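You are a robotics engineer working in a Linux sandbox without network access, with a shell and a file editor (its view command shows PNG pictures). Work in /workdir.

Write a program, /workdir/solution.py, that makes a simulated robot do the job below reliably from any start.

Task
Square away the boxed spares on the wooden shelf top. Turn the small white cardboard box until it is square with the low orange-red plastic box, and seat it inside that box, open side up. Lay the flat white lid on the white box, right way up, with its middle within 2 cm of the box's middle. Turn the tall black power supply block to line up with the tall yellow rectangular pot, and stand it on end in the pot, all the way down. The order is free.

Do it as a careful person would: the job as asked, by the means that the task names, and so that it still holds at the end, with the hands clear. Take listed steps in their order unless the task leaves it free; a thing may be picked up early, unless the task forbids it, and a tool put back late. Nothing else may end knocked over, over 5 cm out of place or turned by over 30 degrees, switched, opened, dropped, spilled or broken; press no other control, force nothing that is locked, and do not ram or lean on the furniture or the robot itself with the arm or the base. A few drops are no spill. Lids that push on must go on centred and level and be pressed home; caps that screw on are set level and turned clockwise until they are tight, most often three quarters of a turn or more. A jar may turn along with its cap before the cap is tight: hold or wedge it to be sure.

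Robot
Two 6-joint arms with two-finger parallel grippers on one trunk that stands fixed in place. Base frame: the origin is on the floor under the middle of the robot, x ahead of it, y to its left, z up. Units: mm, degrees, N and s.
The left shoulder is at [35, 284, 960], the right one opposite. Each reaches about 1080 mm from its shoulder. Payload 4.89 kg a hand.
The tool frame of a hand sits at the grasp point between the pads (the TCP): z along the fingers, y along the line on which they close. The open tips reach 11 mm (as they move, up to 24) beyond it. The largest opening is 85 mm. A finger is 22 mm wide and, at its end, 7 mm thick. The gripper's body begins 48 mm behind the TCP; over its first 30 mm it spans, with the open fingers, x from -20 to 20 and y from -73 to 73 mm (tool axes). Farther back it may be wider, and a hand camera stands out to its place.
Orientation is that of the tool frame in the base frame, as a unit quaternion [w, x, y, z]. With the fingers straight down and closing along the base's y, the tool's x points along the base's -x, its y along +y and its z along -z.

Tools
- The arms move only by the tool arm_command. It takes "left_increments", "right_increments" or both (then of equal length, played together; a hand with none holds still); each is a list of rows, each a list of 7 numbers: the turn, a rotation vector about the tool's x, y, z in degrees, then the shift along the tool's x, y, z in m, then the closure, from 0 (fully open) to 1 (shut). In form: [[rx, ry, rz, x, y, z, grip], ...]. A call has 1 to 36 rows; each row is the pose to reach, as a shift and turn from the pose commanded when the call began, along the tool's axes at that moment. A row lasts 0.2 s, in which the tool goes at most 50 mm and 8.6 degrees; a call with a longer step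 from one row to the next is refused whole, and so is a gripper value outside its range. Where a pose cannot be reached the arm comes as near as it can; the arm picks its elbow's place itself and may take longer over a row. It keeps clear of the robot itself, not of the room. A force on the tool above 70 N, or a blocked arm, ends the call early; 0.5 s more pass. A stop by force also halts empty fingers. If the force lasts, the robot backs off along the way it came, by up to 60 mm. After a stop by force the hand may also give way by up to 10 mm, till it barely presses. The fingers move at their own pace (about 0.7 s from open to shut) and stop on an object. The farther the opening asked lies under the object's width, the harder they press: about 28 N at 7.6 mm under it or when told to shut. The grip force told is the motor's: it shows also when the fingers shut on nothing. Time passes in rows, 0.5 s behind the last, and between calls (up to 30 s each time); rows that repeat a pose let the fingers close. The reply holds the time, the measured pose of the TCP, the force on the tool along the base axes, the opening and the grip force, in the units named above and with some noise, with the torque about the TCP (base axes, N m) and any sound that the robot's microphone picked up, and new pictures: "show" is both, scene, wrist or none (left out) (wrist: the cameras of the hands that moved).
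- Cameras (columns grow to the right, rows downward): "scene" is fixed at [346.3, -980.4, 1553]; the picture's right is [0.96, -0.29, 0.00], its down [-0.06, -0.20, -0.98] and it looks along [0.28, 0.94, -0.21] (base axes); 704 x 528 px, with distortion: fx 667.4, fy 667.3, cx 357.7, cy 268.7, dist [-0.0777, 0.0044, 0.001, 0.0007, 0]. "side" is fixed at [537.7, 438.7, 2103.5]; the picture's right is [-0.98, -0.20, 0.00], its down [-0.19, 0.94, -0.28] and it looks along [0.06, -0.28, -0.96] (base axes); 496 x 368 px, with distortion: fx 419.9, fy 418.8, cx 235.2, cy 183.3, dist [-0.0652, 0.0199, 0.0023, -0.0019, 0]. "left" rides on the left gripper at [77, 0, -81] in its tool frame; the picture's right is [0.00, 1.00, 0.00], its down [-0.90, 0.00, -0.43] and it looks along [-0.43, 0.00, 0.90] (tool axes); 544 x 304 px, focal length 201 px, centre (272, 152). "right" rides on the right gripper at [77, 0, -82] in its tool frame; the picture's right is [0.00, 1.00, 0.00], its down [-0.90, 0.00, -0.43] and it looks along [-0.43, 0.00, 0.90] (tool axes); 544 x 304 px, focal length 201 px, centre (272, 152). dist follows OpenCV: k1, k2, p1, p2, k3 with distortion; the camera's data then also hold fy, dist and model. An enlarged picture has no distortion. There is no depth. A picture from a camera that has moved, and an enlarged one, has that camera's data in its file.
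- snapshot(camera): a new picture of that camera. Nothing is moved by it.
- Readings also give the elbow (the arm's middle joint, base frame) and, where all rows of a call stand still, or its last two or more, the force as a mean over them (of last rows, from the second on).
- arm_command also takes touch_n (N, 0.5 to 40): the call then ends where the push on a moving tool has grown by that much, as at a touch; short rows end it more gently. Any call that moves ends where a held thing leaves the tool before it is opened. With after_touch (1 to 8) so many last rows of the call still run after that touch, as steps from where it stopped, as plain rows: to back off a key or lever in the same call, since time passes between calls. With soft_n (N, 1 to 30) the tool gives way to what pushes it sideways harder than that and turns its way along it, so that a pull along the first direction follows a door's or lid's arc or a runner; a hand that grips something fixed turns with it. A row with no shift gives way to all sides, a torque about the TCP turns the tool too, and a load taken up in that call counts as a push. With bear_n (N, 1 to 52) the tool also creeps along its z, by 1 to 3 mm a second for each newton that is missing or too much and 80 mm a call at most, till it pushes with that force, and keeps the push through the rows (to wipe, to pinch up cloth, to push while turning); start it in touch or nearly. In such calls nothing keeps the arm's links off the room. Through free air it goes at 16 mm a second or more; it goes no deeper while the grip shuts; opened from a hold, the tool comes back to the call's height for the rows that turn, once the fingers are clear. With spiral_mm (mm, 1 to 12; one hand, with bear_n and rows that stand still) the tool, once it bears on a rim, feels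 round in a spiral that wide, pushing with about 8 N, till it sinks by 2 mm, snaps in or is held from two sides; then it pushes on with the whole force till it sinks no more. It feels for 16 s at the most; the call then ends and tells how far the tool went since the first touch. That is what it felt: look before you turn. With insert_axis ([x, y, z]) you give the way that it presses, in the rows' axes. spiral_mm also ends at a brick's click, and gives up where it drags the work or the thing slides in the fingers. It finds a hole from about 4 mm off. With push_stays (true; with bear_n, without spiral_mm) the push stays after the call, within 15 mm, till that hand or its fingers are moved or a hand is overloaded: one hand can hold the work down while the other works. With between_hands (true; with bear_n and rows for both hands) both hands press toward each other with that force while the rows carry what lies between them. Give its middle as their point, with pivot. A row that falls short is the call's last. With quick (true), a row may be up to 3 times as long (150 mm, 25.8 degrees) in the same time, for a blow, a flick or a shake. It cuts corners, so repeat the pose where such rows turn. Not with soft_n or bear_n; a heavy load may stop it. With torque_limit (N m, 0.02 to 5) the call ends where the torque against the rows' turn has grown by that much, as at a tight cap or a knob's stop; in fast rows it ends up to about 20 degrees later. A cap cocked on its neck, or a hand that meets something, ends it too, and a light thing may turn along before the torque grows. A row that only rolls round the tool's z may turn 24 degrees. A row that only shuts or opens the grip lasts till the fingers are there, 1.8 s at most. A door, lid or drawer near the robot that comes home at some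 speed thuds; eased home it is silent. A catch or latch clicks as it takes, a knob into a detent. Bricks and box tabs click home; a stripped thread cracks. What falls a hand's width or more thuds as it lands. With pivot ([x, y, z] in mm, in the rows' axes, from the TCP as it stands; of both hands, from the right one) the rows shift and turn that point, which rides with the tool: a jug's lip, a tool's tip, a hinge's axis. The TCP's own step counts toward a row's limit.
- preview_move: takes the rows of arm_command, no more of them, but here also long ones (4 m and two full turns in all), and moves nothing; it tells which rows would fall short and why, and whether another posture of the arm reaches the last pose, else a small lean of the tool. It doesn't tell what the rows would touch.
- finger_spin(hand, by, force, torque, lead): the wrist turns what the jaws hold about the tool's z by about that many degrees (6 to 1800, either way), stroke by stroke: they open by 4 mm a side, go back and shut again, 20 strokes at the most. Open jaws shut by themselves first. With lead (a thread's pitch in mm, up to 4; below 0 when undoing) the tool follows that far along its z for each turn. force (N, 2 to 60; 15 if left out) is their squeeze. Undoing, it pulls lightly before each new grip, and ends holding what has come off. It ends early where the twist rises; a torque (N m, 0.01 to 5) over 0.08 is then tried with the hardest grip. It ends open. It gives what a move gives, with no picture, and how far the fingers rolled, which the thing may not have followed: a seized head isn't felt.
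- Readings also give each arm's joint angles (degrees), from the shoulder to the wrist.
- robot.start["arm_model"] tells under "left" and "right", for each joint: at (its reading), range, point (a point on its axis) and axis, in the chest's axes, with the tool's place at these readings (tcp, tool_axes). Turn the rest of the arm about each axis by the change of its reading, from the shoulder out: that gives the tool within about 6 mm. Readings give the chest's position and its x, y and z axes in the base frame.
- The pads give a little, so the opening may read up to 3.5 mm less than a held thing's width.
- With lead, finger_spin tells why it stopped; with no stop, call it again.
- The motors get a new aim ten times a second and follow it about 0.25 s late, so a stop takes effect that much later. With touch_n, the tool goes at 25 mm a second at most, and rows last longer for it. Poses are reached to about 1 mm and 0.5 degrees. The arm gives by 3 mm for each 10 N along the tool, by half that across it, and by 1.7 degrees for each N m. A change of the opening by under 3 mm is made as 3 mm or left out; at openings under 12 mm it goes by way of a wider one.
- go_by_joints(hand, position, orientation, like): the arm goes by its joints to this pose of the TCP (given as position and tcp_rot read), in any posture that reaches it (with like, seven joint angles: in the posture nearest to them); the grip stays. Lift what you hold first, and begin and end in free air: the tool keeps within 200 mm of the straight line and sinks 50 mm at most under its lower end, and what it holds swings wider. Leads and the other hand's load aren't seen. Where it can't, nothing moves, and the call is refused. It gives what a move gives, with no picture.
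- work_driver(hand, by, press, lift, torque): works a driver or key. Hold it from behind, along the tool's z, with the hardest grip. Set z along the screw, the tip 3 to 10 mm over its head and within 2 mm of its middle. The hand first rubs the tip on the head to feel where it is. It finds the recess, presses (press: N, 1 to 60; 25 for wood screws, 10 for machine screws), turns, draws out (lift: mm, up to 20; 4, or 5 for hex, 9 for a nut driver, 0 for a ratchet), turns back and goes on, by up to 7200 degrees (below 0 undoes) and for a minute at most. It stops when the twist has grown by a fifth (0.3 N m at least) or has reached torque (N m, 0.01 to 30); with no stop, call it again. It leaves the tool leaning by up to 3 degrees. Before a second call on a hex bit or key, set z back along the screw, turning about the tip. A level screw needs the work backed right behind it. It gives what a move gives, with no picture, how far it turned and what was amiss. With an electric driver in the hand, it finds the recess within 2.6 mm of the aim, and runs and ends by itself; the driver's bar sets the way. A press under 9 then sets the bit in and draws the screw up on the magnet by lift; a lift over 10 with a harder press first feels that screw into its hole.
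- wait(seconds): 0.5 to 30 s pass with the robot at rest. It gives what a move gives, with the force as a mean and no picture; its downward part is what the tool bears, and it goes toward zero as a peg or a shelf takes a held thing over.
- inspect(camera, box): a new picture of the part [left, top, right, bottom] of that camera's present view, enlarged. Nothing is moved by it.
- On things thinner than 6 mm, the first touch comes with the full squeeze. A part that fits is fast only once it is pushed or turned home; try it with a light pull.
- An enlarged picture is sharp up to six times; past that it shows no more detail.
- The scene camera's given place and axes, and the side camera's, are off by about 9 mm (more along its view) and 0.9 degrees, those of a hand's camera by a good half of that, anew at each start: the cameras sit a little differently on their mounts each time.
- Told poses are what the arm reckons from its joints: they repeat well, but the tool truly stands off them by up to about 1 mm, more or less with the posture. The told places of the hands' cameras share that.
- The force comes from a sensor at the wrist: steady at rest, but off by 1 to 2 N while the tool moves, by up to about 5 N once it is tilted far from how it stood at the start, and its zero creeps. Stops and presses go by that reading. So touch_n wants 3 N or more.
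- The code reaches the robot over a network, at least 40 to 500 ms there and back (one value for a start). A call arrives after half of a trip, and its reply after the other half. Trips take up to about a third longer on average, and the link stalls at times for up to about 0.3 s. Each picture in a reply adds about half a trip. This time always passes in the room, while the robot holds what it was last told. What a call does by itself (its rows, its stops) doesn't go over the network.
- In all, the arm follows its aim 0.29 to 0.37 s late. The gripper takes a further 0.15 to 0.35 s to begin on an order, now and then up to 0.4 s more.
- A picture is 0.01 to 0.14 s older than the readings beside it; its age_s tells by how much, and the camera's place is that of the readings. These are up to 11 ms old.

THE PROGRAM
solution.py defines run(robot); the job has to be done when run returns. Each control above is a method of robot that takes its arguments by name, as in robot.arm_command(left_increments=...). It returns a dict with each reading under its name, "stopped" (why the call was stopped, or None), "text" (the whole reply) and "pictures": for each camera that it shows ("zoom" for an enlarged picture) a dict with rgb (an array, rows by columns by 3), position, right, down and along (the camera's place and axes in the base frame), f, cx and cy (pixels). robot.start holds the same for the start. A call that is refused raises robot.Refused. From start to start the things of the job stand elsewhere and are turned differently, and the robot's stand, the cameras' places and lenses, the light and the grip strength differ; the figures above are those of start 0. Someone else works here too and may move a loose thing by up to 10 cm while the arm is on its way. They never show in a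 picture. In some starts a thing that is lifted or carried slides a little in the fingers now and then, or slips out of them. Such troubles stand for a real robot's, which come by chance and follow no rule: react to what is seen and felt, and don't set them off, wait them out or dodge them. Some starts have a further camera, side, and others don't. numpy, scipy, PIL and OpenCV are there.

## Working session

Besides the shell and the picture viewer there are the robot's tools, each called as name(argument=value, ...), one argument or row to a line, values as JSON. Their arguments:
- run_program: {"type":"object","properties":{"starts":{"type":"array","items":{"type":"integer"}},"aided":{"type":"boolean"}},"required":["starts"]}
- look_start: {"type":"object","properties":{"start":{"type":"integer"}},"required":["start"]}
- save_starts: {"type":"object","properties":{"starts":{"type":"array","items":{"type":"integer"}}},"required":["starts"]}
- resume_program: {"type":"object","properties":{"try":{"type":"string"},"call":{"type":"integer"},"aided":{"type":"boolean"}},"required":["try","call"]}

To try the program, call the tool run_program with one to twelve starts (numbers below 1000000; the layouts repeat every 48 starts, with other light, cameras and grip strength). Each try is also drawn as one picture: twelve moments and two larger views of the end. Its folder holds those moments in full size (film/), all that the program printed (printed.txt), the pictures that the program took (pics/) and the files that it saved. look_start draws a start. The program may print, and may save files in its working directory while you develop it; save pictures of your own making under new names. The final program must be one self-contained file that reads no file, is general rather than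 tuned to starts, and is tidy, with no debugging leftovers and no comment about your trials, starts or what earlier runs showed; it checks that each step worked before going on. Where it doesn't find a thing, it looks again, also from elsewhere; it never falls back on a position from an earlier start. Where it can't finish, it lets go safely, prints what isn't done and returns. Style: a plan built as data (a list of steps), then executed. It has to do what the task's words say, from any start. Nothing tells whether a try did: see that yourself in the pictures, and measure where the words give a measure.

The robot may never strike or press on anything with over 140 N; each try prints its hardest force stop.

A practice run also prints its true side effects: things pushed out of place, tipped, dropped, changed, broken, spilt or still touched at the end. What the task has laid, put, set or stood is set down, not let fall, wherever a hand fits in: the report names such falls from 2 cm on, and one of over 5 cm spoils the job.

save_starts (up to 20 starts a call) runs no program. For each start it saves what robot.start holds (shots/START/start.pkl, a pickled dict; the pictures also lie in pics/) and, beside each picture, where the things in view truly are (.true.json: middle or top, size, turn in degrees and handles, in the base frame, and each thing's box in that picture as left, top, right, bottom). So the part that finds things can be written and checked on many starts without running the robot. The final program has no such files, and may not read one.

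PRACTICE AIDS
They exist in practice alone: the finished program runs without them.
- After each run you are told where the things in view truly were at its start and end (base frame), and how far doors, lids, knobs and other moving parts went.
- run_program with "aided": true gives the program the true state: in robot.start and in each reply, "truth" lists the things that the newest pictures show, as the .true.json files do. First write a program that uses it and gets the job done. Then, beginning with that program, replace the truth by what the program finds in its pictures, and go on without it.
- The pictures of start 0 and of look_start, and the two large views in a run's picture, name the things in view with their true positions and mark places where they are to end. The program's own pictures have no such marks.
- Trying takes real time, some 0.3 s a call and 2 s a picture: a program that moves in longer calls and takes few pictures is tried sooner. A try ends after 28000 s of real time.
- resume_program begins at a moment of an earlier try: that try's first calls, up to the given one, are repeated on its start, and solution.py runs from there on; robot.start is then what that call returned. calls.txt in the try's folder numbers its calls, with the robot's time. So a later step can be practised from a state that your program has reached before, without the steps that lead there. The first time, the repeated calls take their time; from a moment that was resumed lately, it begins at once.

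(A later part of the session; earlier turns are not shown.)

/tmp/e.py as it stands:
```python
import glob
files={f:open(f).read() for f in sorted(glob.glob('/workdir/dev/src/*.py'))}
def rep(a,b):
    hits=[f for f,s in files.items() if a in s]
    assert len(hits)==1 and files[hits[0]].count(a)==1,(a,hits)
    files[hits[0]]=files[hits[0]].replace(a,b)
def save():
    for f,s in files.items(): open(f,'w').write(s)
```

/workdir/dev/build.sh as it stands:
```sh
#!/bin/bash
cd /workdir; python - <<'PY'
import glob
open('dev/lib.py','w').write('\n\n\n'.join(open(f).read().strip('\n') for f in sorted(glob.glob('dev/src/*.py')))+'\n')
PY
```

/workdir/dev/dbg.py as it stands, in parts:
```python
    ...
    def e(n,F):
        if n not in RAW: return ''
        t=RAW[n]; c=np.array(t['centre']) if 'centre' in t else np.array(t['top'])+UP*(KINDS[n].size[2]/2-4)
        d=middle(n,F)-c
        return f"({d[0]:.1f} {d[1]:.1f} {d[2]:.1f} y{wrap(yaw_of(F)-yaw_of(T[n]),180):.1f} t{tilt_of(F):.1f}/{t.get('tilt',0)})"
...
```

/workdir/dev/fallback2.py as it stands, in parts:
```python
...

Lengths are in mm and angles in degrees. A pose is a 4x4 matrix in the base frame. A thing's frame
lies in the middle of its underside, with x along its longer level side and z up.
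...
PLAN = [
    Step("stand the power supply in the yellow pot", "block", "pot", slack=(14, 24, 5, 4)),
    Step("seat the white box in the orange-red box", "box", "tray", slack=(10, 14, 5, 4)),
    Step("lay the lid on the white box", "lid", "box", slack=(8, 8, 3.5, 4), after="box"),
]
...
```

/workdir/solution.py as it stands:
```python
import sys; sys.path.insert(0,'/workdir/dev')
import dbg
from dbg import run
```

```bash
cd /workdir && sed -n 938,1500p dev/lib.py
```

```text
def edge_volume(views, ground):
    """How plainly the views show an edge at each point (level, row, column) of a grid over the ground."""
    images = []
    for view in views:
        slopes = np.linalg.norm(np.dstack(np.gradient(np.log(view.rgb + 25), axis=(0, 1))), axis=-1)
        edges = slopes / (slopes + 0.03)
        images.append(np.dstack([(edges - cv2.GaussianBlur(edges, (0, 0), 4)) * view.uncovered, view.uncovered]))
    layers = []
    for level in np.arange(0, 2 * SPOOL_RADIUS + 3 * RIM_STEP, RIM_STEP):
        total = sum(view.sample(image, view.project(ground + UP * level)) for view, image in zip(views, images))
        layers.append(total[..., 0] / (total[..., 1] + 2))
    return np.array(layers)


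def find_spools(views, things, top):
    """The spool that stands on its rims and the stack of lying ones, as cylinders (frame, length) where they show."""
    places = np.array([frame[:2, 3] for frame in things.values()])
    axes = map(np.arange, places.min(axis=0) - MAP_REACH, places.max(axis=0) + MAP_REACH, (RIM_STEP, RIM_STEP))
    ground = np.dstack(np.meshgrid(*axes, top, indexing="ij"))
    border = int((SPOOL_RADIUS + SPOOL_WIDTH) / RIM_STEP)
    volume = np.pad(edge_volume(views, ground), ((0, 0), (border, border), (border, border)))
    layers = np.lib.stride_tricks.sliding_window_view(volume, ground.shape[:2], axis=(1, 2))
    circle = turn(np.outer(range(0, 360, 5), UP)) @ (SPOOL_RADIUS, 0, 0)
    on_rims = pose((0, SPOOL_WIDTH / 2, SPOOL_RADIUS), turn((90, 0, 0)))
    standing = [(upright(0, 0, 0, yaw) @ on_rims, SPOOL_WIDTH) for yaw in range(0, 180, 3)]
    stacks = [(np.eye(4), height) for height in np.arange(SPOOL_WIDTH, 2 * SPOOL_RADIUS + 1, RIM_STEP)]
    found = []
    for shapes in (standing, stacks):
        scores = []
        for frame, length in shapes:
            rims = place(frame, np.vstack([circle, circle + UP * length]))
            cells = np.round(rims[rims[:, 2] > 22] / RIM_STEP).astype(int)
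            scores.append(sum(layers[z, border + x, border + y] for x, y, z in cells) / len(cells))
        shape, row, column = np.unravel_index(np.argmax(scores), np.shape(scores))
        if scores[shape][row, column] > LEAST_RIM_SCORE:
            found.append((shifted(shapes[shape][0], ground[row, column]), shapes[shape][1]))
    return found


def spool_distance(points, spools):
    """The distance of points from the nearest of the spools; below 0 inside it."""
    distance = np.full(points.shape[:-1], np.inf)
    for frame, length in spools:
        x, y, z = np.moveaxis(place(inverse(frame), points), -1, 0)
        excess = np.stack([np.hypot(x, y) - SPOOL_RADIUS, np.abs(z - length / 2) - length / 2], axis=-1)
        distance = np.minimum(distance, signed_length(excess) - RIM_STEP / 2)
    return distance


def clutter_distances(views, things, top):
    """For each cell of a grid over the shelf top, its distance from all but the (name, pose) things of the job."""
    spools = find_spools(views, dict(things), top)
    cells = np.moveaxis(np.indices((*GRID_SHAPE, GRID_LEVELS)), 0, -1) * CELL + (*GRID_ORIGIN, top + CELL / 2)
    free = cells[..., 2] > top + clutter_heights(views, things, spools, top)[..., None]
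    return np.minimum(ndimage.distance_transform_edt(free, sampling=CELL) - CELL / 2, spool_distance(cells, spools))


def clutter_heights(views, things, spools, top):
    """A grid of the heights of what stands on the shelf besides the things and spools, from edges in the views."""
    shape = np.array(GRID_SHAPE) * 2
    ground = np.dstack([*((np.indices(shape) - 0.5) * CELL / 2 + GRID_ORIGIN[:, None, None]), np.full(shape, top)])
    from_things = np.min([box_distance(ground + UP, frame, KINDS[name].size) for name, frame in things], axis=0)
    window = ndimage.find_objects((from_things < MAP_REACH).astype(int))[0]
    ground, from_things = ground[window], from_things[window]
    images = [np.log(view.rgb + 25) for view in views]
    levels = np.arange(0, 430, 7.0)
    agreement = np.array([edge_agreement(views, images, ground + UP * level) for level in levels], np.float32)
    solid = (agreement > 0.27) & (agreement >= ndimage.maximum_filter(agreement, (9, 3, 3)) - 0.04)
    solid &= (from_things > 12) & (levels > 25)[:, None, None]
    level, row, column = np.nonzero(solid)
    points = ground[row, column] + np.outer(levels[level], UP)
    from_known = [box_distance(points, frame, KINDS[name].size) for name, frame in things]
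    solid[level, row, column] = np.min([*from_known, spool_distance(points, spools)], axis=0) > 22
    labels, _ = ndimage.label(ndimage.maximum_filter(solid, 3))
    solid &= (np.bincount(labels[solid], minlength=labels.max() + 1) >= 14)[labels]
    heights = np.zeros(shape)
    heights[window] = (solid * (levels[:, None, None] + 4)).max(axis=0)
    return heights.reshape(GRID_SHAPE[0], 2, GRID_SHAPE[1], 2).max(axis=(1, 3))


def edge_agreement(views, images, points):
    """How well the views' patterns correlate on a level grid of points."""
    patterns, count = [], 0
    for view, image in zip(views, images):
        pixels = view.project(points)
        patch = view.sample(image, pixels)
        patch = patch - cv2.blur(patch, (5, 5))
        seen = cv2.erode(view.sample(view.uncovered, pixels), np.ones((7, 7))) > 0.9
        patterns.append(patch * (seen / np.sqrt(cv2.blur(dot(patch, patch), (5, 5)) + 0.003))[..., None])
        count = count + seen
    total = np.sum(patterns, axis=0)
    shared = cv2.blur(dot(total, total) - sum(dot(pattern, pattern) for pattern in patterns), (5, 5))
    return shared / (count * (count - 1) + 4) * (count >= 4)


# ---------------------------------------------------------------- planning a move

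PLUG_DEPTH = 8
LIFT = 22
LEAST_GAP = 4
RIM_CLEARANCES = (28, 14)
ENTRY_LEANS = (0, 6, 12)
TIP_CLEARANCE = 2.2
KNUCKLE_POINTS = np.array([(x, 0, z) for x in (-9, 0, 9) for z in (-26, -36, -46)])
DIRECT_ENOUGH = 14
REGRASP_COST = 3
SWIVEL_TURN = 30
SLOPES = (50, 56, 62, 68)
ROLL_HEIGHT = 130
STEEP = 50
CROWDED = 45
CLUTTER_ALLOWANCES = (0, 8, 16, 24)


@dataclass
class Grasp:
    """The tool's pose in a thing's frame. toward is the level direction from the thing to the hand."""
    tool: np.ndarray
    toward: np.ndarray
    cost: float


@dataclass
class Move:
    """One handling of a thing, with the tool's poses along each stretch. With no target, it ends on the shelf."""
    style: str
    name: str
    target: str | None
    hand: str
    opening: float
    grasp: Grasp
    goal: np.ndarray
    approach: np.ndarray
    carry: np.ndarray
    descent: np.ndarray | None
    retreat: np.ndarray
    cost: float


def open_width(name):
    return KINDS[name].size[1] + 15


def grip_spots(name, tilt):
    """Groups of TCP places (back from the thing's middle, height, cost) for fingers that lean by tilt."""
    tip = tip_reach(KINDS[name].size[1])
    sine, cosine = np.sin(np.radians(tilt)), np.cos(np.radians(tilt))
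    lowest = tip * cosine + 11 * sine
    if name == "lid":
        return [[((tip * sine - 11 * cosine) * min(1, tilt / 20) + back, TIP_CLEARANCE + lowest, tilt / 20 + back / 10)
                 for back in backs] for backs in ((0, 10, 20), (30, 36), (44,))]
    if name == "box":
        return [[(back, 57 + lowest, tilt / 40 + back / 15) for back in backs] for backs in ((0, 5, 10), (15, 22, 30))]
    return [[(back, level, 15 * max(0, back - 3 * sine) / (level - 97) + max(0, level - lowest - 145) / 12)
             for back in range(0, 31, 2) for level in levels]
            for levels in (range(152, 161, 4), range(164, 170, 2), range(171, 184, 2))]


@functools.cache
def grasps(name):
    """The ways to pinch a thing across its width between the pads, with the fingers leaning along its length."""
    size, found = KINDS[name].size, []
    body = hand_spheres(size[1])[1]
    for tilt, heading in itertools.product(range(-85, 86, 5), (0, 180)):
        toward = turn(UP * heading) @ (-1.0 if tilt >= 0 else 1.0, 0, 0)
        for spots in grip_spots(name, abs(tilt)):
            for back, level, cost in sorted(spots, key=lambda spot: spot[2]):
                tool = tool_pose(back * toward + UP * level, heading, tilt)
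                spheres = carried(tool[None], body)[0]
                if box_distance(place(tool, KNUCKLE_POINTS), np.eye(4), size).min() > 0 \
                        and (spheres[:, 2] - spheres[:, 3]).min() > 6:
                    camera_below = max(0, -tilt - 25) / 40
                    found.append(Grasp(tool, toward, cost + camera_below))
                    break
    return found


def hold_depth(name, in_hand):
    """How far a thing could sink between the pads before they lose it, from the tool's pose in its frame."""
    _, width, height = KINDS[name].size
    return height - place(in_hand, [(x, 0, tip_reach(width)) for x in (-11, 11)])[:, 2].min()


def possible_sag(name, in_hand):
    """How far each point of a held thing's skin could sink if it slid or swung in the fingers."""
    levers = np.abs(skin(name)[:, 0] - in_hand[0, 3])
    return np.maximum(min(25, hold_depth(name, in_hand)), levers * (0.8 if name == "lid" else 0.3))


def seat(room, target):
    """The pose that a thing has when it rests in or on the target."""
    depth = KINDS[target].floor or KINDS[target].size[2] - PLUG_DEPTH
    return room.things[target] @ pose(UP * depth)


def holders(room, name, frame):
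    """The things in or on which a thing at frame rests."""
    return [other for other, holder in room.things.items() if other != name
            and box_distance(frame[:3, 3] * (1, 1, 0) + UP * holder[2, 3], holder, KINDS[other].size) < 8
            and holder[2, 3] < frame[2, 3] + 2]


def clear_height(room, name, frame, clearance):
    """How far a thing at frame has to rise to be clear of what it rests in or on."""
    rims = [room.things[other][2, 3] + KINDS[other].size[2] + clearance for other in holders(room, name, frame)]
    return max([frame[2, 3] + LIFT, *rims]) - frame[2, 3]


def stretch_gap(room, arm, others, name, tools, opening, grasp=None, beside=()):
    """The least gap along the tool poses, or -inf where the arm cannot follow them.

    With a grasp the thing rides along; the things named in beside may touch it and come near the finger tips.
    """
    joints = arm.joints(tools)
    if not np.isfinite(joints).all() or np.abs(np.diff(joints, axis=0)).max(initial=0) > 25:
        return -np.inf
    fingers, body = (carried(tools, spheres) for spheres in hand_spheres(opening))
    if room.thing_gaps(fingers, [name]).min() < -2.5 or room.top_gaps(fingers).min() < 0:
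        return -np.inf
    gaps = [room.arm_gaps(arm, joints, [name] * (grasp is not None)).min(), room.gaps(body, [name]).min() + 4,
            room.thing_gaps(fingers, [name, *beside]).min() + 3, room.clutter_gaps(fingers).min(),
            sphere_gaps(np.concatenate([arm.link_spheres(joints), body], axis=1), others).min() - 15]
    if grasp is not None:
        load = carried(tools @ inverse(grasp.tool), skin(name))
        gaps += [room.thing_gaps(load, [name, *beside]).min() + 3, room.clutter_gaps(load).min() + 4]
    return min(gaps)


def gap_cost(gap):
    return np.inf if gap < LEAST_GAP else (max(0, 28 - gap) / 9) ** 2


def posture_cost(arm, tools):
    """Grows as a posture nears the arm's full stretch, a joint's end or a straight wrist."""
    play = arm.play(arm.joints(tools))
    return np.nan_to_num(((np.maximum(0, 18 - play) / 11) ** 2).sum(axis=1), nan=np.inf, posinf=np.inf)


def way_in(room, arm, others, name, tool, opening):
    """The best straight way for open fingers from free air to tool, round the thing name; with its cost."""
    best = np.inf, None
    spheres = np.vstack(hand_spheres(FULL_OPENING))
    beside = holders(room, name, room.things[name])
    for raised in (0, 0.6, 3):
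        direction = (raised * UP - tool[:3, 2]) / np.linalg.norm(raised * UP - tool[:3, 2])
        starts = np.array([shifted(tool, direction * distance) for distance in range(50, 141, 10)])
        clear = np.minimum(room.gaps(carried(starts, spheres)).min(axis=1), 22)
        tools = line(starts[clear.argmax()], tool)
        cost = posture_cost(arm, tools[:1])[0] / 2 + raised / 10 + gap_cost(clear.max() + 6)
        if cost < best[0]:
            cost += gap_cost(stretch_gap(room, arm, others, name, tools, opening, beside=beside))
            best = min(best, (cost, tools), key=lambda option: option[0])
    return best


def way_down(room, arm, others, name, grasp, goal):
    """The best way for a held thing from free air down to goal; with its cost.

    A thing that goes deep into another may enter leaning toward the hand, and straightens as it sinks.
    """
    best, beside = (np.inf, None), holders(room, name, goal)
    for clearance, lean in itertools.product(RIM_CLEARANCES, ENTRY_LEANS if "pot" in beside else (0,)):
        height = clear_height(room, name, goal, clearance) + KINDS[name].size[0] / 2 * np.sin(np.radians(lean))
        hover = goal @ pose(UP * height, turn(lean * np.cross(UP, grasp.toward)))
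        cost = posture_cost(arm, np.array([hover, goal]) @ grasp.tool).sum() \
            + lean / 4 + (RIM_CLEARANCES[0] - clearance) / 9
        if cost < best[0]:
            tools = line(hover, goal, step=12) @ grasp.tool
            cost += gap_cost(stretch_gap(room, arm, others, name, tools, KINDS[name].size[1], grasp, beside))
            best = min(best, (cost, tools), key=lambda option: option[0])
    return best


def carry_routes(start, end, count=150):
    """Routes for a held thing, as lists of its poses: straight, staying low at first, and round about."""
    low, high = sorted((start[2, 3], end[2, 3]))
    swing = wrap(yaw_of(end) - yaw_of(start))

    def via(share, level, turned, offset=(0, 0)):
        return upright(*(start + share * (end - start))[:2, 3] + offset, level, yaw_of(start) + turned)

    yield [start, end]
    for share, extra in itertools.product((0, 0.15, 0.3, 0.45, 0.6), (0, 12, 24)):
        for turned in (share + 0.25, 1):
            yield [start, via(share, start[2, 3], share * swing), via(share + 0.1, high + extra, turned * swing), end]
    random = np.random.default_rng(0)
    for index, spread in enumerate(np.linspace(0, 1, count)):
        change = swing - 360 * np.sign(swing) * (index % 4 == 3 and abs(swing) > 90)
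        yield [start, *(via(share, max(low, high + random.uniform(-120, 130) * spread ** 0.5),
                            change * np.clip(share + random.normal(0, 0.5 * spread), 0, 1),
                            random.normal(0, 110 * spread, 2))
                        for share in sorted(random.uniform(0, 1, 2) ** 2)), end]


def route_cost(room, stops):
    """Grows with a route's length, with how far a thing could fall along it and as it strays off the shelf."""
    cost = max(0, -room.shelf_margins(np.array(stops)[:, :3, 3]).min()) / 15
    for a, b in zip(stops, stops[1:]):
        distance, angle = apart(a, b)
        height = (a + b)[2, 3] / 2 - room.top - LIFT
        cost += max(distance, 1.5 * angle) / 200 + height * np.linalg.norm((b - a)[:2, 3]) / 15000
    return cost


def way_across(room, arm, others, name, grasp, first, last):
    """The best way for a held thing between the tool poses first and last; with its cost."""
    routes = carry_routes(first @ inverse(grasp.tool), last @ inverse(grasp.tool))
    own_gap = stretch_gap(room, arm, others, name, first[None], KINDS[name].size[1], grasp)
    best = np.inf, None
    for cost, stops in sorted(((route_cost(room, stops), stops) for stops in routes), key=lambda route: route[0]):
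        if cost >= best[0]:
            break
        tools = np.vstack([line(a, b, step=15)[1:] for a, b in zip(stops, stops[1:])]) @ grasp.tool
        cost += posture_cost(arm, tools).max() / 2
        if cost < best[0]:
            gap = stretch_gap(room, arm, others, name, tools, KINDS[name].size[1], grasp)
            cost += gap_cost(max(gap, LEAST_GAP) if gap > own_gap - 0.5 > -10 else gap)
            best = min(best, (cost, tools), key=lambda option: option[0])
    return best


def plan_delivery(room, arm, others, name, grasp, first, goal):
    """The cost and the stretches (carry, descent, retreat) that take a held thing from the tool pose first to goal."""
    cost, descent = way_down(room, arm, others, name, grasp, goal)
    if descent is not None:
        extra, retreat = way_in(room.with_thing(name, goal), arm, others, name, descent[-1], open_width(name))
        if retreat is not None:
            more, carry = way_across(room, arm, others, name, grasp, first, descent[0])
            if carry is not None:
                return cost + extra / 2 + more / 2, (carry, descent, retreat[::-1])
    return np.inf, None


def lifted(room, name, frame):
    return shifted(frame, UP * clear_height(room, name, frame, RIM_CLEARANCES[-1]))


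def reach_costs(room, arm, name, frame):
    """For each grasp, how hard the arm finds it to hold the thing at frame and just above it."""
    tools = np.array([grasp.tool for grasp in grasps(name)])
    above = shifted(frame, (lifted(room, name, frame) - frame)[:3, 3] * 0.8)
    return (posture_cost(arm, frame @ tools) + posture_cost(arm, above @ tools)) / 2


def both_ends(goal):
    return goal, goal @ pose(rotation=turn(UP * 180))


def pinch_costs(room, name):
    """The cost of each grasp on the thing as it lies; the tips must pinch nothing else, and failed grasps cost more."""
    width = KINDS[name].size[1]
    tools = room.things[name] @ np.array([grasp.tool for grasp in grasps(name)])
    tips = carried(tools, np.array([(x, y, tip_reach(width), 0)
                                    for x in (-11, 11) for y in (3 - width / 2, width / 2 - 3)]))
    clear = np.minimum(room.thing_gaps(tips, [name]), room.top_gaps(tips)).min(axis=1) > 1
    failures = [sum(max(apart(tool, failed)) < 14 for failed in room.shunned) for tool in tools]
    return np.where(clear, [grasp.cost for grasp in grasps(name)], np.inf) + 4 * np.array(failures)


def plan_picks(room, arms, name):
    """For each hand, the cost of taking the thing from where it is by each grasp, and the approach to it."""
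    start, picks = room.things[name], {}
    for hand, arm in arms.items():
        costs = 1.5 * reach_costs(room, arm, name, start) + pinch_costs(room, name)
        ways = [way_in(room, arm, parked_rest(arms[other_hand(hand)]), name, start @ grasp.tool, open_width(name))
                if cost < np.inf else (np.inf, None) for cost, grasp in zip(costs, grasps(name))]
        picks[hand] = costs + [way[0] for way in ways], [way[1] for way in ways]
    return picks


def plan_move(room, arms, name, picks, goal, target, limit=np.inf, patience=20):
    """The cheapest Move that takes the thing to goal (either end first), or None if none costs under limit."""
    start = room.things[name]
    options = [(cost + 2 * reach + apart(start, end)[1] / 200, cost, hand, end, grasp, approach)
               for hand, end in itertools.product(HANDS, both_ends(goal))
               for cost, approach, reach, grasp
               in zip(*picks[hand], reach_costs(room, arms[hand], name, end), grasps(name))]
    best, raised = None, lifted(room, name, start)
    for bound, pick_cost, hand, end, grasp, approach in sorted(options, key=lambda option: option[0]):
        if bound >= limit or patience == 0:
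            break
        arm, others = arms[hand], parked_rest(arms[other_hand(hand)])
        if pick_cost + way_down(room, arm, others, name, grasp, end)[0] + 1 < limit:
            patience -= 1
            cost, stretches = plan_delivery(room, arm, others, name, grasp, raised @ grasp.tool, end)
            if pick_cost + cost < limit:
                limit = pick_cost + cost
                best = Move("lift", name, target, hand, open_width(name), grasp, end, approach, *stretches, limit)
    return best


def turns_over(grasp):
    """Whether a grasp holds the lid by its end, with fingers that lean enough to turn it over."""
    return abs(grasp.tool[0, 3]) > 40 and tilt_of(grasp.tool) < 142


def plan_turn_over(room, arms, name, picks, limit=np.inf):
    """The cheapest Move that takes the lid by one end, rolls the wrist and stands it aslant, to tip over."""
    start, best, size = room.things[name], None, KINDS[name].size
    if tilt_of(start) > 3 or holders(room, name, start):
        return None
    goal = upright(*start[:2, 3], room.top, yaw_of(start))
    for hand, arm in arms.items():
        others = parked_rest(arms[other_hand(hand)])
        options = itertools.product(zip(*picks[hand], grasps(name)), SLOPES, (-90, 90))
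        for (cost, approach, grasp), slope, roll in options:
            cost += slope / 20
            if cost < limit and turns_over(grasp):
                far_end = pose(-grasp.toward * size[0] / 2)
                aslant = goal @ far_end @ pose(-2 * UP, turn(slope * np.cross(grasp.toward, UP))) @ inverse(far_end)
                first, last = start @ grasp.tool, aslant @ pose(UP * size[2], turn((180, 0, 0))) @ grasp.tool
                before, after = (pose((*tool[:2, 3], room.top + ROLL_HEIGHT), tool[:3, :3]) for tool in (first, last))
                halfway = pose((before + after)[:3, 3] / 2, before[:3, :3] @ turn(UP * roll))
                carry = np.vstack([line(shifted(first, UP * LIFT), before), line(before, halfway),
                                   line(halfway, after)])
                descent = line(after, last)
                tools = np.vstack([carry, descent])
                cost += posture_cost(arm, tools).max() \
                    + gap_cost(stretch_gap(room, arm, others, name, tools, size[1], grasp))
                if cost < limit:
                    extra, retreat = way_in(room.with_thing(name, goal), arm, others, name, last, open_width(name))
                    if cost + extra / 2 < limit:
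                        limit = cost + extra / 2
                        best = Move("turn over", name, None, hand, open_width(name), grasp, goal,
                                    approach, carry, descent, retreat[::-1], limit)
    return best


@functools.cache
def parked_rest(idle_arm):
    """Spheres round the rest of the robot while the other arm is parked."""
    return np.vstack([whole_arm(idle_arm, parking(idle_arm))[0], MAST])


def rest_spots(room, name, near):
    """Free upright poses on the shelf for a thing, the nearest to the pose near first."""
    steps = np.arange(-8, 9) * 40
    changes = sorted(itertools.product(steps, steps, range(-80, 81, 20)), key=np.linalg.norm)
    spots = np.array([upright(near[0, 3] + x, near[1, 3] + y, room.top, yaw_of(near) + yaw) for x, y, yaw in changes])
    spots = spots[room.shelf_margins(carried(spots, skin(name))).min(axis=1) > -10]
    return spots[room.standing_room(name, spots) > 14] if len(spots) else spots


def plan_transfer(room, arms, name, target):
    """The Move that gets the thing to the target, or right way up; where that is hard, one to set it down elsewhere."""
    start, goal = room.things[name], seat(room, target)

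    def finish(room, picks, limit, patience):
        if room.upturned(name):
            return plan_turn_over(room, arms, name, picks, limit)
        return plan_move(room, arms, name, picks, goal, target, limit, patience)

    picks = plan_picks(room, arms, name)
    best = finish(room, picks, np.inf, 20)
    limit = best.cost if best else np.inf
    if limit < DIRECT_ENOUGH:
        return best
    pick_costs = np.array([picks[hand][0] for hand in HANDS])
    grasp_costs = [grasp.cost for grasp in grasps(name)]

    def reaches(frame):
        return np.array([[reach_costs(room, arms[hand], name, end) for hand in HANDS] for end in both_ends(frame)])

    at_goal, spots = reaches(goal).min(axis=0) + grasp_costs, []
    if room.upturned(name):
        at_goal = np.where([turns_over(grasp) for grasp in grasps(name)], grasp_costs, np.inf)
    for spot in rest_spots(room, name, start)[:300]:
        at_spot = reaches(spot)
        crowding = gap_cost(room.standing_room(name, [spot])[0] / 2)
        bound = (pick_costs + at_spot).min() + (at_spot + at_goal).min() + apart(start, spot)[0] / 100 + crowding
        spots.append((bound, spot))
    for rank, (bound, spot) in enumerate(sorted(spots, key=lambda option: option[0])[:20]):
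        if bound == np.inf or limit < DIRECT_ENOUGH + rank:
            break
        first = plan_move(room, arms, name, picks, spot, None, 2 * (limit - REGRASP_COST), patience=4)
        if first:
            then = room.with_thing(name, first.goal)
            second = finish(then, plan_picks(then, arms, name), limit - REGRASP_COST - first.cost / 2, 4)
            if second:
                best, limit = first, REGRASP_COST + first.cost / 2 + second.cost
    return best


def plan_slide(room, arms, style, name, opening, options):
    """The cheapest Move that slides the thing over the shelf, out of the (cost, grasp, goal) options; or None."""
    start, best, limit = room.things[name], None, np.inf
    fingers = np.vstack(hand_spheres(opening))
    for (hand, arm), (cost, grasp, goal) in itertools.product(arms.items(), options):
        tools = line(start, goal, step=10) @ grasp.tool
        cost += posture_cost(arm, tools).max()
        if cost < limit:
            others = parked_rest(arms[other_hand(hand)])
            extra, approach = way_in(room, arm, others, name, tools[0], opening)
            more, retreat = way_in(room.with_thing(name, goal), arm, others, name, tools[-1], opening)
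            cost += extra + more + gap_cost(stretch_gap(room, arm, others, name, tools, opening))
            if cost < limit:
                spheres = carried(approach, fingers)
                if (box_distance(spheres[..., :3], start, KINDS[name].size) - spheres[..., 3]).min() > 0:
                    limit = cost
                    best = Move(style, name, None, hand, opening, grasp, goal,
                                approach, tools, None, retreat[::-1], limit)
    return best


def plan_swivel(room, arms, name):
    """A Move that takes the thing askew and turns it where it stands, toward a grasp that an arm can reach."""
    start, options = room.things[name], []
    if name == "lid" or tilt_of(start) > 2 or holders(room, name, start):
        return None
    for skew in (-25, -18, -10, 10, 18, 25):
        goal = start @ pose(rotation=turn(UP * np.sign(skew) * SWIVEL_TURN))
        if room.standing_room(name, line(start, goal)).min() > 5:
            for grasp in grasps(name):
                askew = pose(grasp.tool[:3, 3], turn(UP * skew) @ grasp.tool[:3, :3])
                options.append((abs(skew) / 5, replace(grasp, tool=askew), goal))
    return plan_slide(room, arms, "swivel", name, FULL_OPENING, options)


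def plan_drag(room, arms, name):
    """A Move that draws the lid away from other things under the shut finger tips; a steep lid by its top edge."""
    start, size = room.things[name], KINDS[name].size
    on_shelf = place(start, skin(name)[:, :3])[:, 2].min() < room.top + 8
    if name != "lid" or not on_shelf or room.standing_room(name, [start])[0] > CROWDED:
        return None
    spots = np.array(list(itertools.product((-30, 0, 30), (-12, 0, 12), size[2:])), float)
    headroom = 6 + tilt_of(start) / 4
    if tilt_of(start) > STEEP:
        uphill = np.abs(start[2, :2]).argmax()
        spots[:, uphill], spots[:, 2], headroom = np.copysign(size[uphill] / 2, start[2, uphill]), size[2] / 2, 12
    goals = []
    for distance, bearing in itertools.product((30, 50, 75), range(0, 360, 20)):
        way = line(start, shifted(start, turn(UP * bearing) @ (distance, 0, 0)), step=8)
        gaps = room.standing_room(name, way)
        if gaps.min() > gaps[0] - 1.5 and gaps[-1] > gaps[0] + 15:
            overhang = max(0, 10 - room.shelf_margins(way[-1, :3, 3]))
            goals.append((distance / 2 - min(gaps[-1], 50) + 2 * overhang, way[-1]))
    goals, options = sorted(goals, key=lambda option: option[0])[:2], []
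    for spot, heading, tilt in itertools.product(np.unique(spots, axis=0), range(0, 360, 30), (0, 20)):
        tips = place(start, spot) + UP * (headroom + tilt / 5)
        grasp = Grasp(inverse(start) @ tool_pose(tips, heading, tilt) @ pose((0, 0, -tip_reach(0))), UP, 0)
        cost = np.hypot(*spot[:2]) / 15 + tilt / 20 + (tips[2] - room.top) / 10
        options += [(cost + rank, grasp, goal) for rank, (_, goal) in enumerate(goals)]
    return plan_slide(room, arms, "drag", name, 0, sorted(options, key=lambda option: option[0]))


def plan_next_move(room, arms, name, target, may_slide):
    """The next Move toward putting the thing in or on the target, as far from the clutter as can be; or None."""
    above_flange = shifted(room.things[name], UP * FLANGE * room.upturned(name))
    for planner in (functools.partial(plan_transfer, target=target), *(plan_swivel, plan_drag) * may_slide):
        for room.clutter_allowance in CLUTTER_ALLOWANCES:
            move = planner(room.with_thing(name, above_flange), arms, name)
            if move:
                return move
    room.clutter_allowance = 0
    return None


# ---------------------------------------------------------------- looking

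SURVEY_WISHES = ((500, 40, 50, -20), (470, 30, 10, -70), (450, 35, -30, -80))
CLOSER_WISHES = ((340, 35, 30, -30), (340, 20, -20, -60), (320, 50, 0, 0), (420, 30, 60, -30))
```

```bash
cd /workdir && python - <<'PY'
exec(open('/tmp/e.py').read())
rep('''Lengths are in mm and angles in degrees. A pose''','''The job is the list PLAN. The things are found by fitting their outlines to the pictures of all cameras.
For each step a move is planned round the mapped clutter and carried out, with the held thing and its
target measured on the way; a step is repeated till it is seen to be done.

Lengths are in mm and angles in degrees. A pose''')
save()
PY
dev/build.sh && python dev/lint.py dev/lib.py; cp dev/lib.py solution.py; cp dev/lib.py dev/fallback2.py; head -12 solution.py; python -c "import ast;ast.parse(open('/workdir/solution.py').read())"; md5sum solution.py
```

```text
unused top run
undefined set()
long []
"""Square away the boxed spares: block into the pot, white box into the red box, lid on top.

The job is the list PLAN. The things are found by fitting their outlines to the pictures of all cameras.
For each step a move is planned round the mapped clutter and carried out, with the held thing and its
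target measured on the way; a step is repeated till it is seen to be done.

Lengths are in mm and angles in degrees. A pose is a 4x4 matrix in the base frame. A thing's frame
lies in the middle of its underside, with x along its longer level side and z up.
"""
import contextlib
import copy
import functools
44b7dcbc29889f9d86b3c58087739163  solution.py
```

run_program(
  starts=[36,37,38,39,40,41],
)

```text
start 36: the program ran to its end; ended at 277 s after 270 calls; force stops 0; side effects: none; picture: runs/050_start36/film.png
truly, at the start (base frame, mm): small box middle [740.0, 167.0, 1142.0], turned -19.0 degrees; orange case top [709.0, 38.0, 1104.0], turned -45.0 degrees; small box lid middle [596.0, 346.0, 1105.0], turned 15.0 degrees; spare power supply middle [738.0, -126.0, 1197.0], turned -35.0 degrees; yellow case top [910.0, -3.0, 1104.0], turned -45.0 degrees; plastic box middle [709.0, 38.0, 1127.0], turned -45.0 degrees
truly, at the end (base frame, mm): small box middle [709.0, 38.0, 1146.0], turned -45.0 degrees; orange case top [709.0, 38.0, 1104.0], turned -45.0 degrees; small box lid middle [709.0, 39.0, 1186.0], turned -45.0 degrees; spare power supply middle [909.0, -2.0, 1201.0], turned -45.0 degrees; yellow case top [910.0, -3.0, 1104.0], turned -45.0 degrees

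start 37: the program ran to its end; ended at 317 s after 295 calls; force stops 0; side effects: none; picture: runs/050_start37/film.png
truly, at the start (base frame, mm): small box middle [681.0, 165.0, 1142.0], turned -118.0 degrees; orange case top [759.0, 14.0, 1104.0], turned -134.0 degrees; small box lid middle [626.0, 407.0, 1105.0], turned 15.0 degrees; spare power supply middle [734.0, -158.0, 1197.0], turned -108.0 degrees; yellow case top [897.0, -61.0, 1104.0], turned -47.0 degrees
truly, at the end (base frame, mm): small box middle [761.0, 14.0, 1146.0], turned -134.0 degrees; orange case top [759.0, 13.0, 1104.0], turned -134.0 degrees; small box lid middle [761.0, 14.0, 1186.0], turned 46.0 degrees; spare power supply middle [896.0, -60.0, 1201.0], turned -47.0 degrees; yellow case top [897.0, -61.0, 1104.0], turned -47.0 degrees
seat the white box in the orange-red box: the white box is not seen as it was

start 38: the program ran to its end; ended at 324 s after 262 calls; force stops 0; side effects: none; picture: runs/050_start38/film.png
truly, at the start (base frame, mm): small box middle [583.0, 178.0, 1142.0], turned -38.0 degrees; orange case top [765.0, 118.0, 1104.0], turned 123.0 degrees; small box lid middle [578.0, 350.0, 1105.0], turned 15.0 degrees; spare power supply middle [788.0, -97.0, 1197.0], turned 156.0 degrees; yellow case top [945.0, 33.0, 1104.0], turned -45.0 degrees
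truly, at the end (base frame, mm): small box middle [763.0, 119.0, 1146.0], turned -57.0 degrees; orange case top [764.0, 118.0, 1104.0], turned 123.0 degrees; small box lid middle [763.0, 120.0, 1186.0], turned -56.0 degrees; spare power supply middle [944.0, 33.0, 1201.0], turned 135.0 degrees; yellow case top [945.0, 33.0, 1104.0], turned -45.0 degrees

start 39: the program ran to its end; ended at 327 s after 260 calls; force stops 0; side effects: none; picture: runs/050_start39/film.png
truly, at the start (base frame, mm): small box middle [578.0, 178.0, 1142.0], turned 61.0 degrees; orange case top [684.0, 37.0, 1104.0], turned -126.0 degrees; small box lid middle [552.0, 385.0, 1105.0], turned 15.0 degrees; spare power supply middle [792.0, -109.0, 1197.0], turned -28.0 degrees; yellow case top [874.0, 32.0, 1104.0], turned -45.0 degrees; plastic box middle [684.0, 37.0, 1127.0], turned -126.0 degrees; insulating tape middle [754.0, -89.0, 909.0], turned -45.0 degrees
truly, at the end (base frame, mm): small box middle [684.0, 36.0, 1146.0], turned 54.0 degrees; orange case top [684.0, 37.0, 1104.0], turned -126.0 degrees; small box lid middle [684.0, 37.0, 1186.0], turned 55.0 degrees; spare power supply middle [872.0, 31.0, 1201.0], turned -45.0 degrees; yellow case top [874.0, 32.0, 1104.0], turned -45.0 degrees

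start 40: the program ran to its end; ended at 334 s after 302 calls; force stops 0; side effects: none; picture: runs/050_start40/film.png
truly, at the start (base frame, mm): small box middle [704.0, 239.0, 1142.0], turned -131.0 degrees; orange case top [718.0, -8.0, 1104.0], turned -22.0 degrees; small box lid middle [582.0, 386.0, 1105.0], turned 15.0 degrees; spare power supply middle [786.0, -186.0, 1197.0], turned 73.0 degrees; yellow case top [910.0, -3.0, 1104.0], turned -45.0 degrees; plastic box middle [718.0, -8.0, 1127.0], turned -22.0 degrees
truly, at the end (base frame, mm): small box middle [719.0, -7.0, 1146.0], turned 159.0 degrees; orange case top [718.0, -8.0, 1104.0], turned -22.0 degrees; small box lid middle [718.0, -7.0, 1186.0], turned -22.0 degrees; spare power supply middle [910.0, -4.0, 1201.0], turned 135.0 degrees; yellow case top [910.0, -3.0, 1104.0], turned -45.0 degrees
seat the white box in the orange-red box: the white box is not seen as it was

start 41: the program ran to its end; ended at 296 s after 265 calls; force stops 0; side effects: none; picture: runs/050_start41/film.png
truly, at the start (base frame, mm): small box middle [576.0, 180.0, 1142.0], turned -73.0 degrees; orange case top [732.0, 94.0, 1104.0], turned -47.0 degrees; small box lid middle [631.0, 390.0, 1105.0], turned 15.0 degrees; spare power supply middle [740.0, -152.0, 1197.0], turned 60.0 degrees; yellow case top [829.0, -52.0, 1104.0], turned 126.0 degrees; plastic box middle [732.0, 94.0, 1127.0], turned -47.0 degrees
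truly, at the end (base frame, mm): small box middle [732.0, 95.0, 1146.0], turned -47.0 degrees; orange case top [732.0, 94.0, 1104.0], turned -47.0 degrees; small box lid middle [733.0, 95.0, 1186.0], turned -47.0 degrees; spare power supply middle [829.0, -52.0, 1201.0], turned 126.0 degrees; yellow case top [829.0, -52.0, 1104.0], turned 126.0 degrees
```

run_program(
  starts=[42,43,44,45,46,47],
)

```text
start 42: the program ran to its end; ended at 293 s after 274 calls; force stops 0; side effects: none; picture: runs/051_start42/film.png
truly, at the start (base frame, mm): small box middle [624.0, 170.0, 1142.0], turned 163.0 degrees; orange case top [714.0, 18.0, 1104.0], turned 17.0 degrees; small box lid middle [612.0, 341.0, 1105.0], turned 15.0 degrees; spare power supply middle [816.0, -195.0, 1197.0], turned -103.0 degrees; yellow case top [894.0, -78.0, 1104.0], turned 53.0 degrees; plastic box middle [714.0, 18.0, 1127.0], turned 17.0 degrees
truly, at the end (base frame, mm): small box middle [713.0, 19.0, 1146.0], turned -162.0 degrees; orange case top [714.0, 18.0, 1104.0], turned 17.0 degrees; small box lid middle [714.0, 19.0, 1186.0], turned 18.0 degrees; spare power supply middle [894.0, -78.0, 1201.0], turned -126.0 degrees; yellow case top [894.0, -78.0, 1104.0], turned 53.0 degrees
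seat the white box in the orange-red box: the white box is not seen as it was

start 43: the program ran to its end; ended at 535 s after 420 calls; force stops 0; side effects: none; picture: runs/051_start43/film.png
truly, at the start (base frame, mm): small box middle [631.0, 210.0, 1142.0], turned 50.0 degrees; orange case top [768.0, 30.0, 1104.0], turned -63.0 degrees; small box lid middle [650.0, 386.0, 1105.0], turned 15.0 degrees; spare power supply middle [822.0, 145.0, 1197.0], turned 49.0 degrees; yellow case top [874.0, -114.0, 1104.0], turned -32.0 degrees
truly, at the end (base frame, mm): small box middle [769.0, 31.0, 1146.0], turned -62.0 degrees; orange case top [768.0, 30.0, 1104.0], turned -63.0 degrees; small box lid middle [769.0, 31.0, 1186.0], turned -62.0 degrees; spare power supply middle [870.0, -120.0, 1201.0], turned 148.0 degrees
stand the power supply in the yellow pot: the power supply has slid too far in the fingers
seat the white box in the orange-red box: the white box is not seen as it was

start 44: the program ran to its end; ended at 278 s after 283 calls; force stops 0; side effects: none; picture: runs/051_start44/film.png
truly, at the start (base frame, mm): small box middle [554.0, 175.0, 1142.0], turned 128.0 degrees; orange case top [745.0, 120.0, 1104.0], turned 47.0 degrees; small box lid middle [618.0, 342.0, 1105.0], turned 15.0 degrees; spare power supply middle [757.0, -162.0, 1197.0], turned -24.0 degrees; yellow case top [684.0, -35.0, 1104.0], turned 67.0 degrees; storage pot middle [684.0, -35.0, 1165.0], turned 67.0 degrees
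truly, at the end (base frame, mm): small box middle [745.0, 121.0, 1146.0], turned 47.0 degrees; orange case top [745.0, 120.0, 1104.0], turned 47.0 degrees; small box lid middle [745.0, 121.0, 1186.0], turned -133.0 degrees; spare power supply middle [684.0, -34.0, 1201.0], turned -112.0 degrees; yellow case top [684.0, -35.0, 1104.0], turned 67.0 degrees

start 45: the program ran to its end; ended at 321 s after 305 calls; force stops 0; side effects: none; picture: runs/051_start45/film.png
truly, at the start (base frame, mm): small box middle [704.0, 186.0, 1142.0], turned -58.0 degrees; orange case top [664.0, 9.0, 1104.0], turned -90.0 degrees; small box lid middle [607.0, 411.0, 1105.0], turned 15.0 degrees; spare power supply middle [788.0, -81.0, 1197.0], turned -58.0 degrees; yellow case top [910.0, -3.0, 1104.0], turned -45.0 degrees; plastic box middle [664.0, 9.0, 1127.0], turned -90.0 degrees
truly, at the end (base frame, mm): small box middle [664.0, 9.0, 1146.0], turned -90.0 degrees; orange case top [664.0, 9.0, 1104.0], turned -90.0 degrees; small box lid middle [664.0, 9.0, 1186.0], turned 90.0 degrees; spare power supply middle [909.0, -1.0, 1201.0], turned -45.0 degrees; yellow case top [910.0, -3.0, 1104.0], turned -45.0 degrees
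lay the lid on the white box: the white lid is not seen as it was

start 46: the program ran to its end; ended at 343 s after 333 calls; force stops 0; side effects: none; picture: runs/051_start46/film.png
truly, at the start (base frame, mm): small box middle [633.0, 104.0, 1142.0], turned -15.0 degrees; orange case top [807.0, 36.0, 1104.0], turned -73.0 degrees; small box lid middle [575.0, 360.0, 1105.0], turned 15.0 degrees; spare power supply middle [714.0, -117.0, 1197.0], turned -142.0 degrees; yellow case top [945.0, -38.0, 1104.0], turned -45.0 degrees
truly, at the end (base frame, mm): small box middle [806.0, 36.0, 1146.0], turned -73.0 degrees; orange case top [806.0, 37.0, 1104.0], turned -73.0 degrees; small box lid middle [807.0, 36.0, 1186.0], turned -73.0 degrees; spare power supply middle [944.0, -38.0, 1201.0], turned -44.0 degrees; yellow case top [945.0, -38.0, 1104.0], turned -45.0 degrees

start 47: the program ran to its end; ended at 368 s after 299 calls; force stops 0; side effects: none; picture: runs/051_start47/film.png
truly, at the start (base frame, mm): small box middle [599.0, 108.0, 1142.0], turned -139.0 degrees; orange case top [797.0, 58.0, 1104.0], turned -127.0 degrees; small box lid middle [595.0, 341.0, 1105.0], turned 15.0 degrees; spare power supply middle [879.0, -170.0, 1197.0], turned 119.0 degrees; yellow case top [945.0, -38.0, 1104.0], turned -45.0 degrees
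truly, at the end (base frame, mm): small box middle [797.0, 57.0, 1146.0], turned -127.0 degrees; orange case top [797.0, 58.0, 1104.0], turned -127.0 degrees; small box lid middle [797.0, 57.0, 1186.0], turned 53.0 degrees; spare power supply middle [944.0, -37.0, 1201.0], turned 136.0 degrees; yellow case top [945.0, -38.0, 1104.0], turned -45.0 degrees
lay the lid on the white box: the right hand did not get there: stopped in row 7 (right hand): the held thing left the tool; the commanded pose is now the measured one
```

View /workdir/runs/051_start43/film.png

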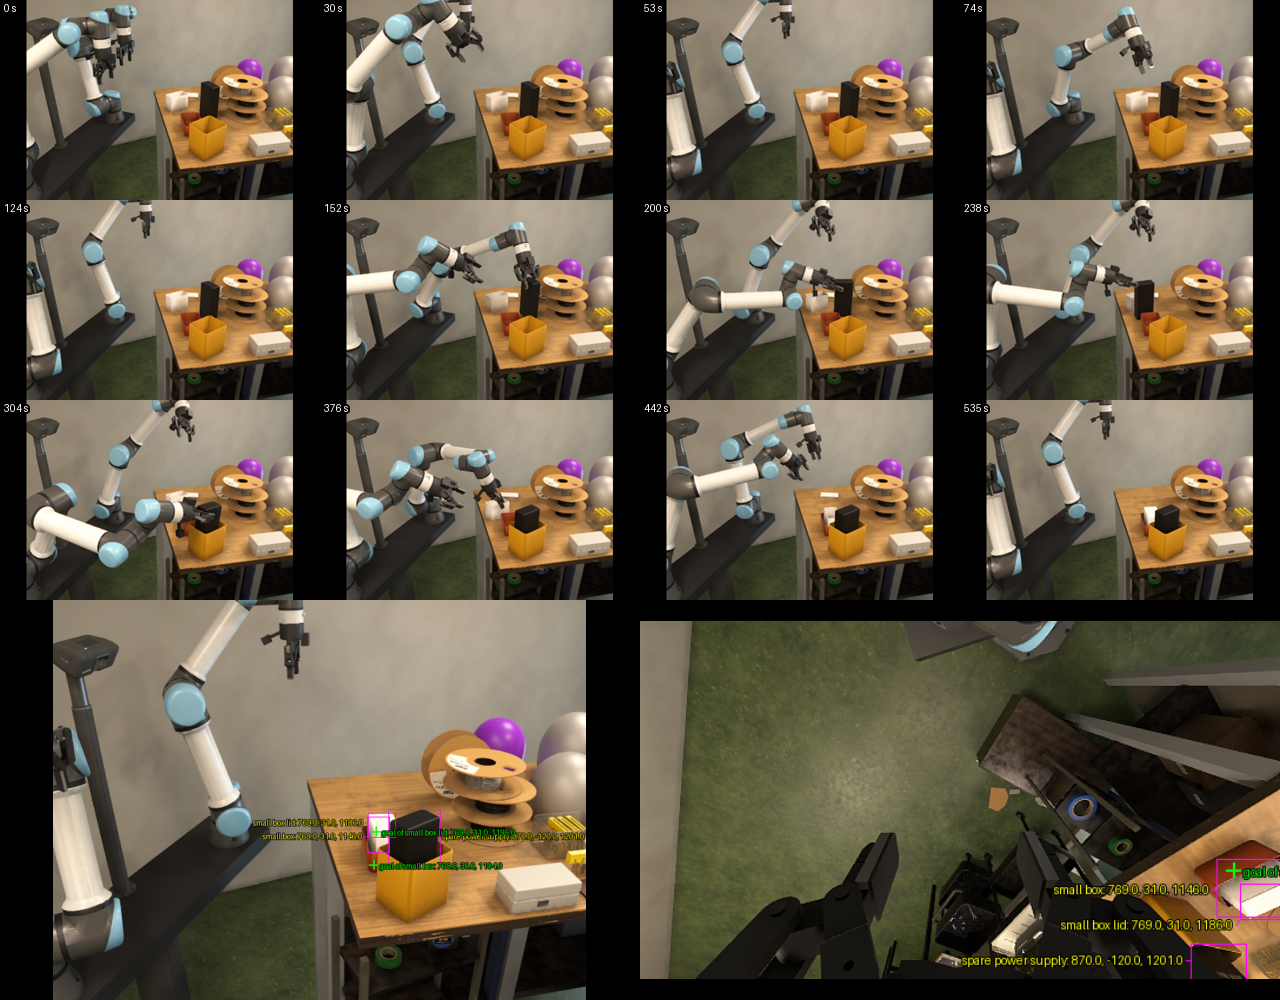

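View /workdir/runs/051_start47/film.png

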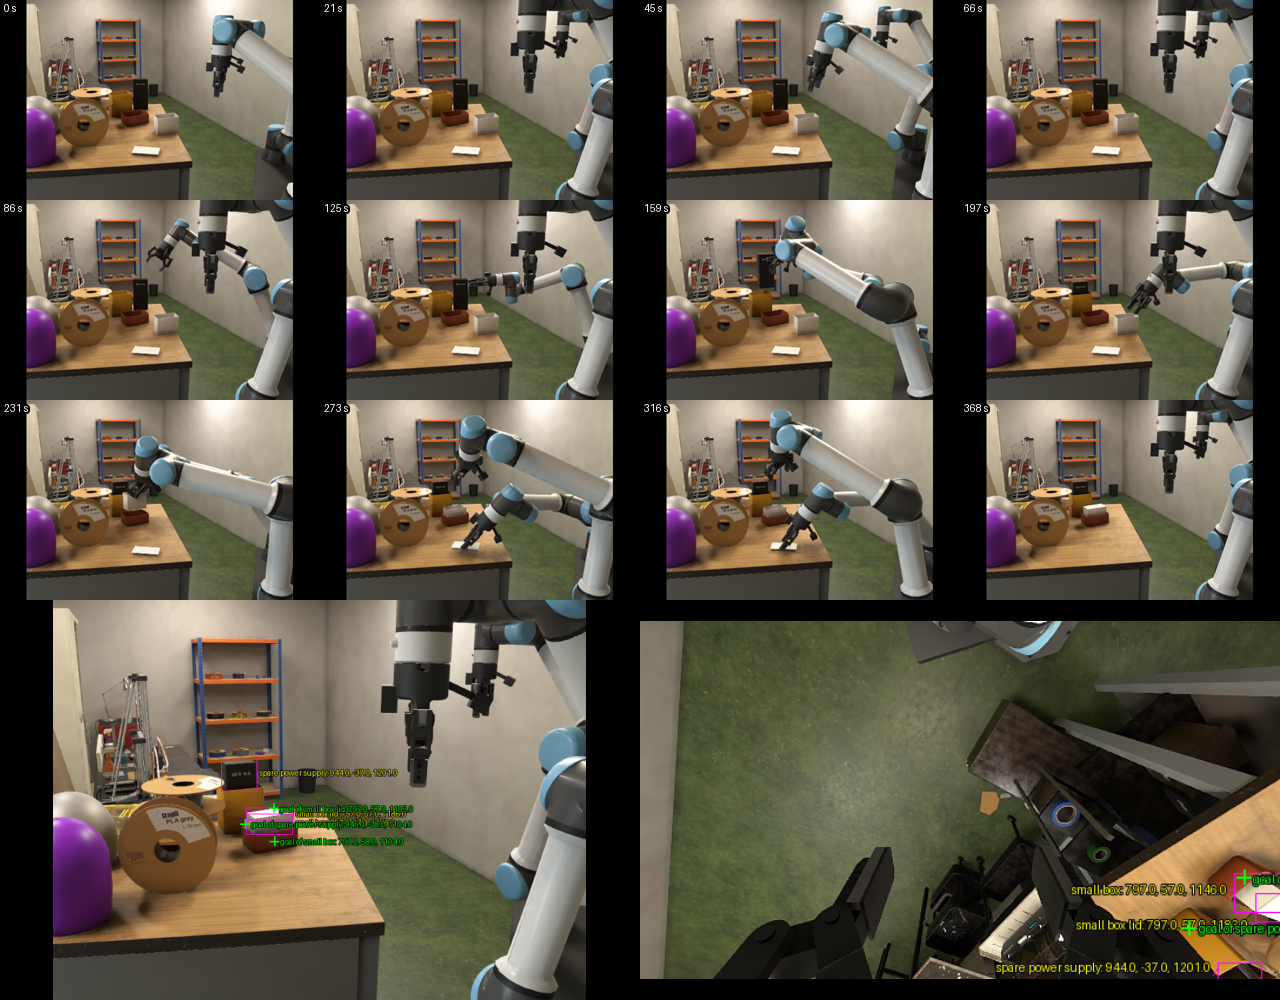

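```bash
cd /workdir && ls runs/051_start47 runs/051_start47/film; grep -n -i "stop\|left the" runs/051_start47/calls.txt | cut -c1-220 | head -20; head -3 runs/051_start47/calls.txt | cut -c1-200; ls runs/051_start47/pics | tail -3; ls runs/051_start43/pics | tail -12; md5sum solution.py
```

```text
runs/051_start47:
calls.txt
film
film.png
pics
printed.txt
solution.py

runs/051_start47/film:
00_0s.png
01_21s.png
02_45s.png
03_66s.png
04_86s.png
05_125s.png
06_159s.png
07_197s.png
08_231s.png
09_273s.png
10_316s.png
11_368s.png
1 3.1 s arm_command
2 6.6 s arm_command
3 11.2 s arm_command
328_zoom.png
329_zoom.json
329_zoom.png
451_zoom.json
451_zoom.png
452_zoom.json
452_zoom.png
453_zoom.json
453_zoom.png
454_zoom.json
454_zoom.png
455_zoom.json
455_zoom.png
456_zoom.json
456_zoom.png
44b7dcbc29889f9d86b3c58087739163  solution.py
```

```bash
cd /workdir && python - <<'PY'
from PIL import Image
import glob
fs=sorted(glob.glob('runs/051_start43/pics/*.png'))[-12:]
ims=[Image.open(f).convert('RGB') for f in fs]
W,H=400,300
m=Image.new('RGB',(W*4,H*3))
for i,im in enumerate(ims):
    im.thumbnail((W,H)); m.paste(im,(i%4*W,i//4*H))
m.save('dev/end43.png')
PY
cat runs/05[01]_start*/printed.txt; cmp solution.py runs/051_start47/solution.py && echo same
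```

```text
seat the white box in the orange-red box: the white box is not seen as it was
seat the white box in the orange-red box: the white box is not seen as it was
seat the white box in the orange-red box: the white box is not seen as it was
stand the power supply in the yellow pot: the power supply has slid too far in the fingers
seat the white box in the orange-red box: the white box is not seen as it was
lay the lid on the white box: the white lid is not seen as it was
lay the lid on the white box: the right hand did not get there: stopped in row 7 (right hand): the held thing left the tool; the commanded pose is now the measured one
same
```

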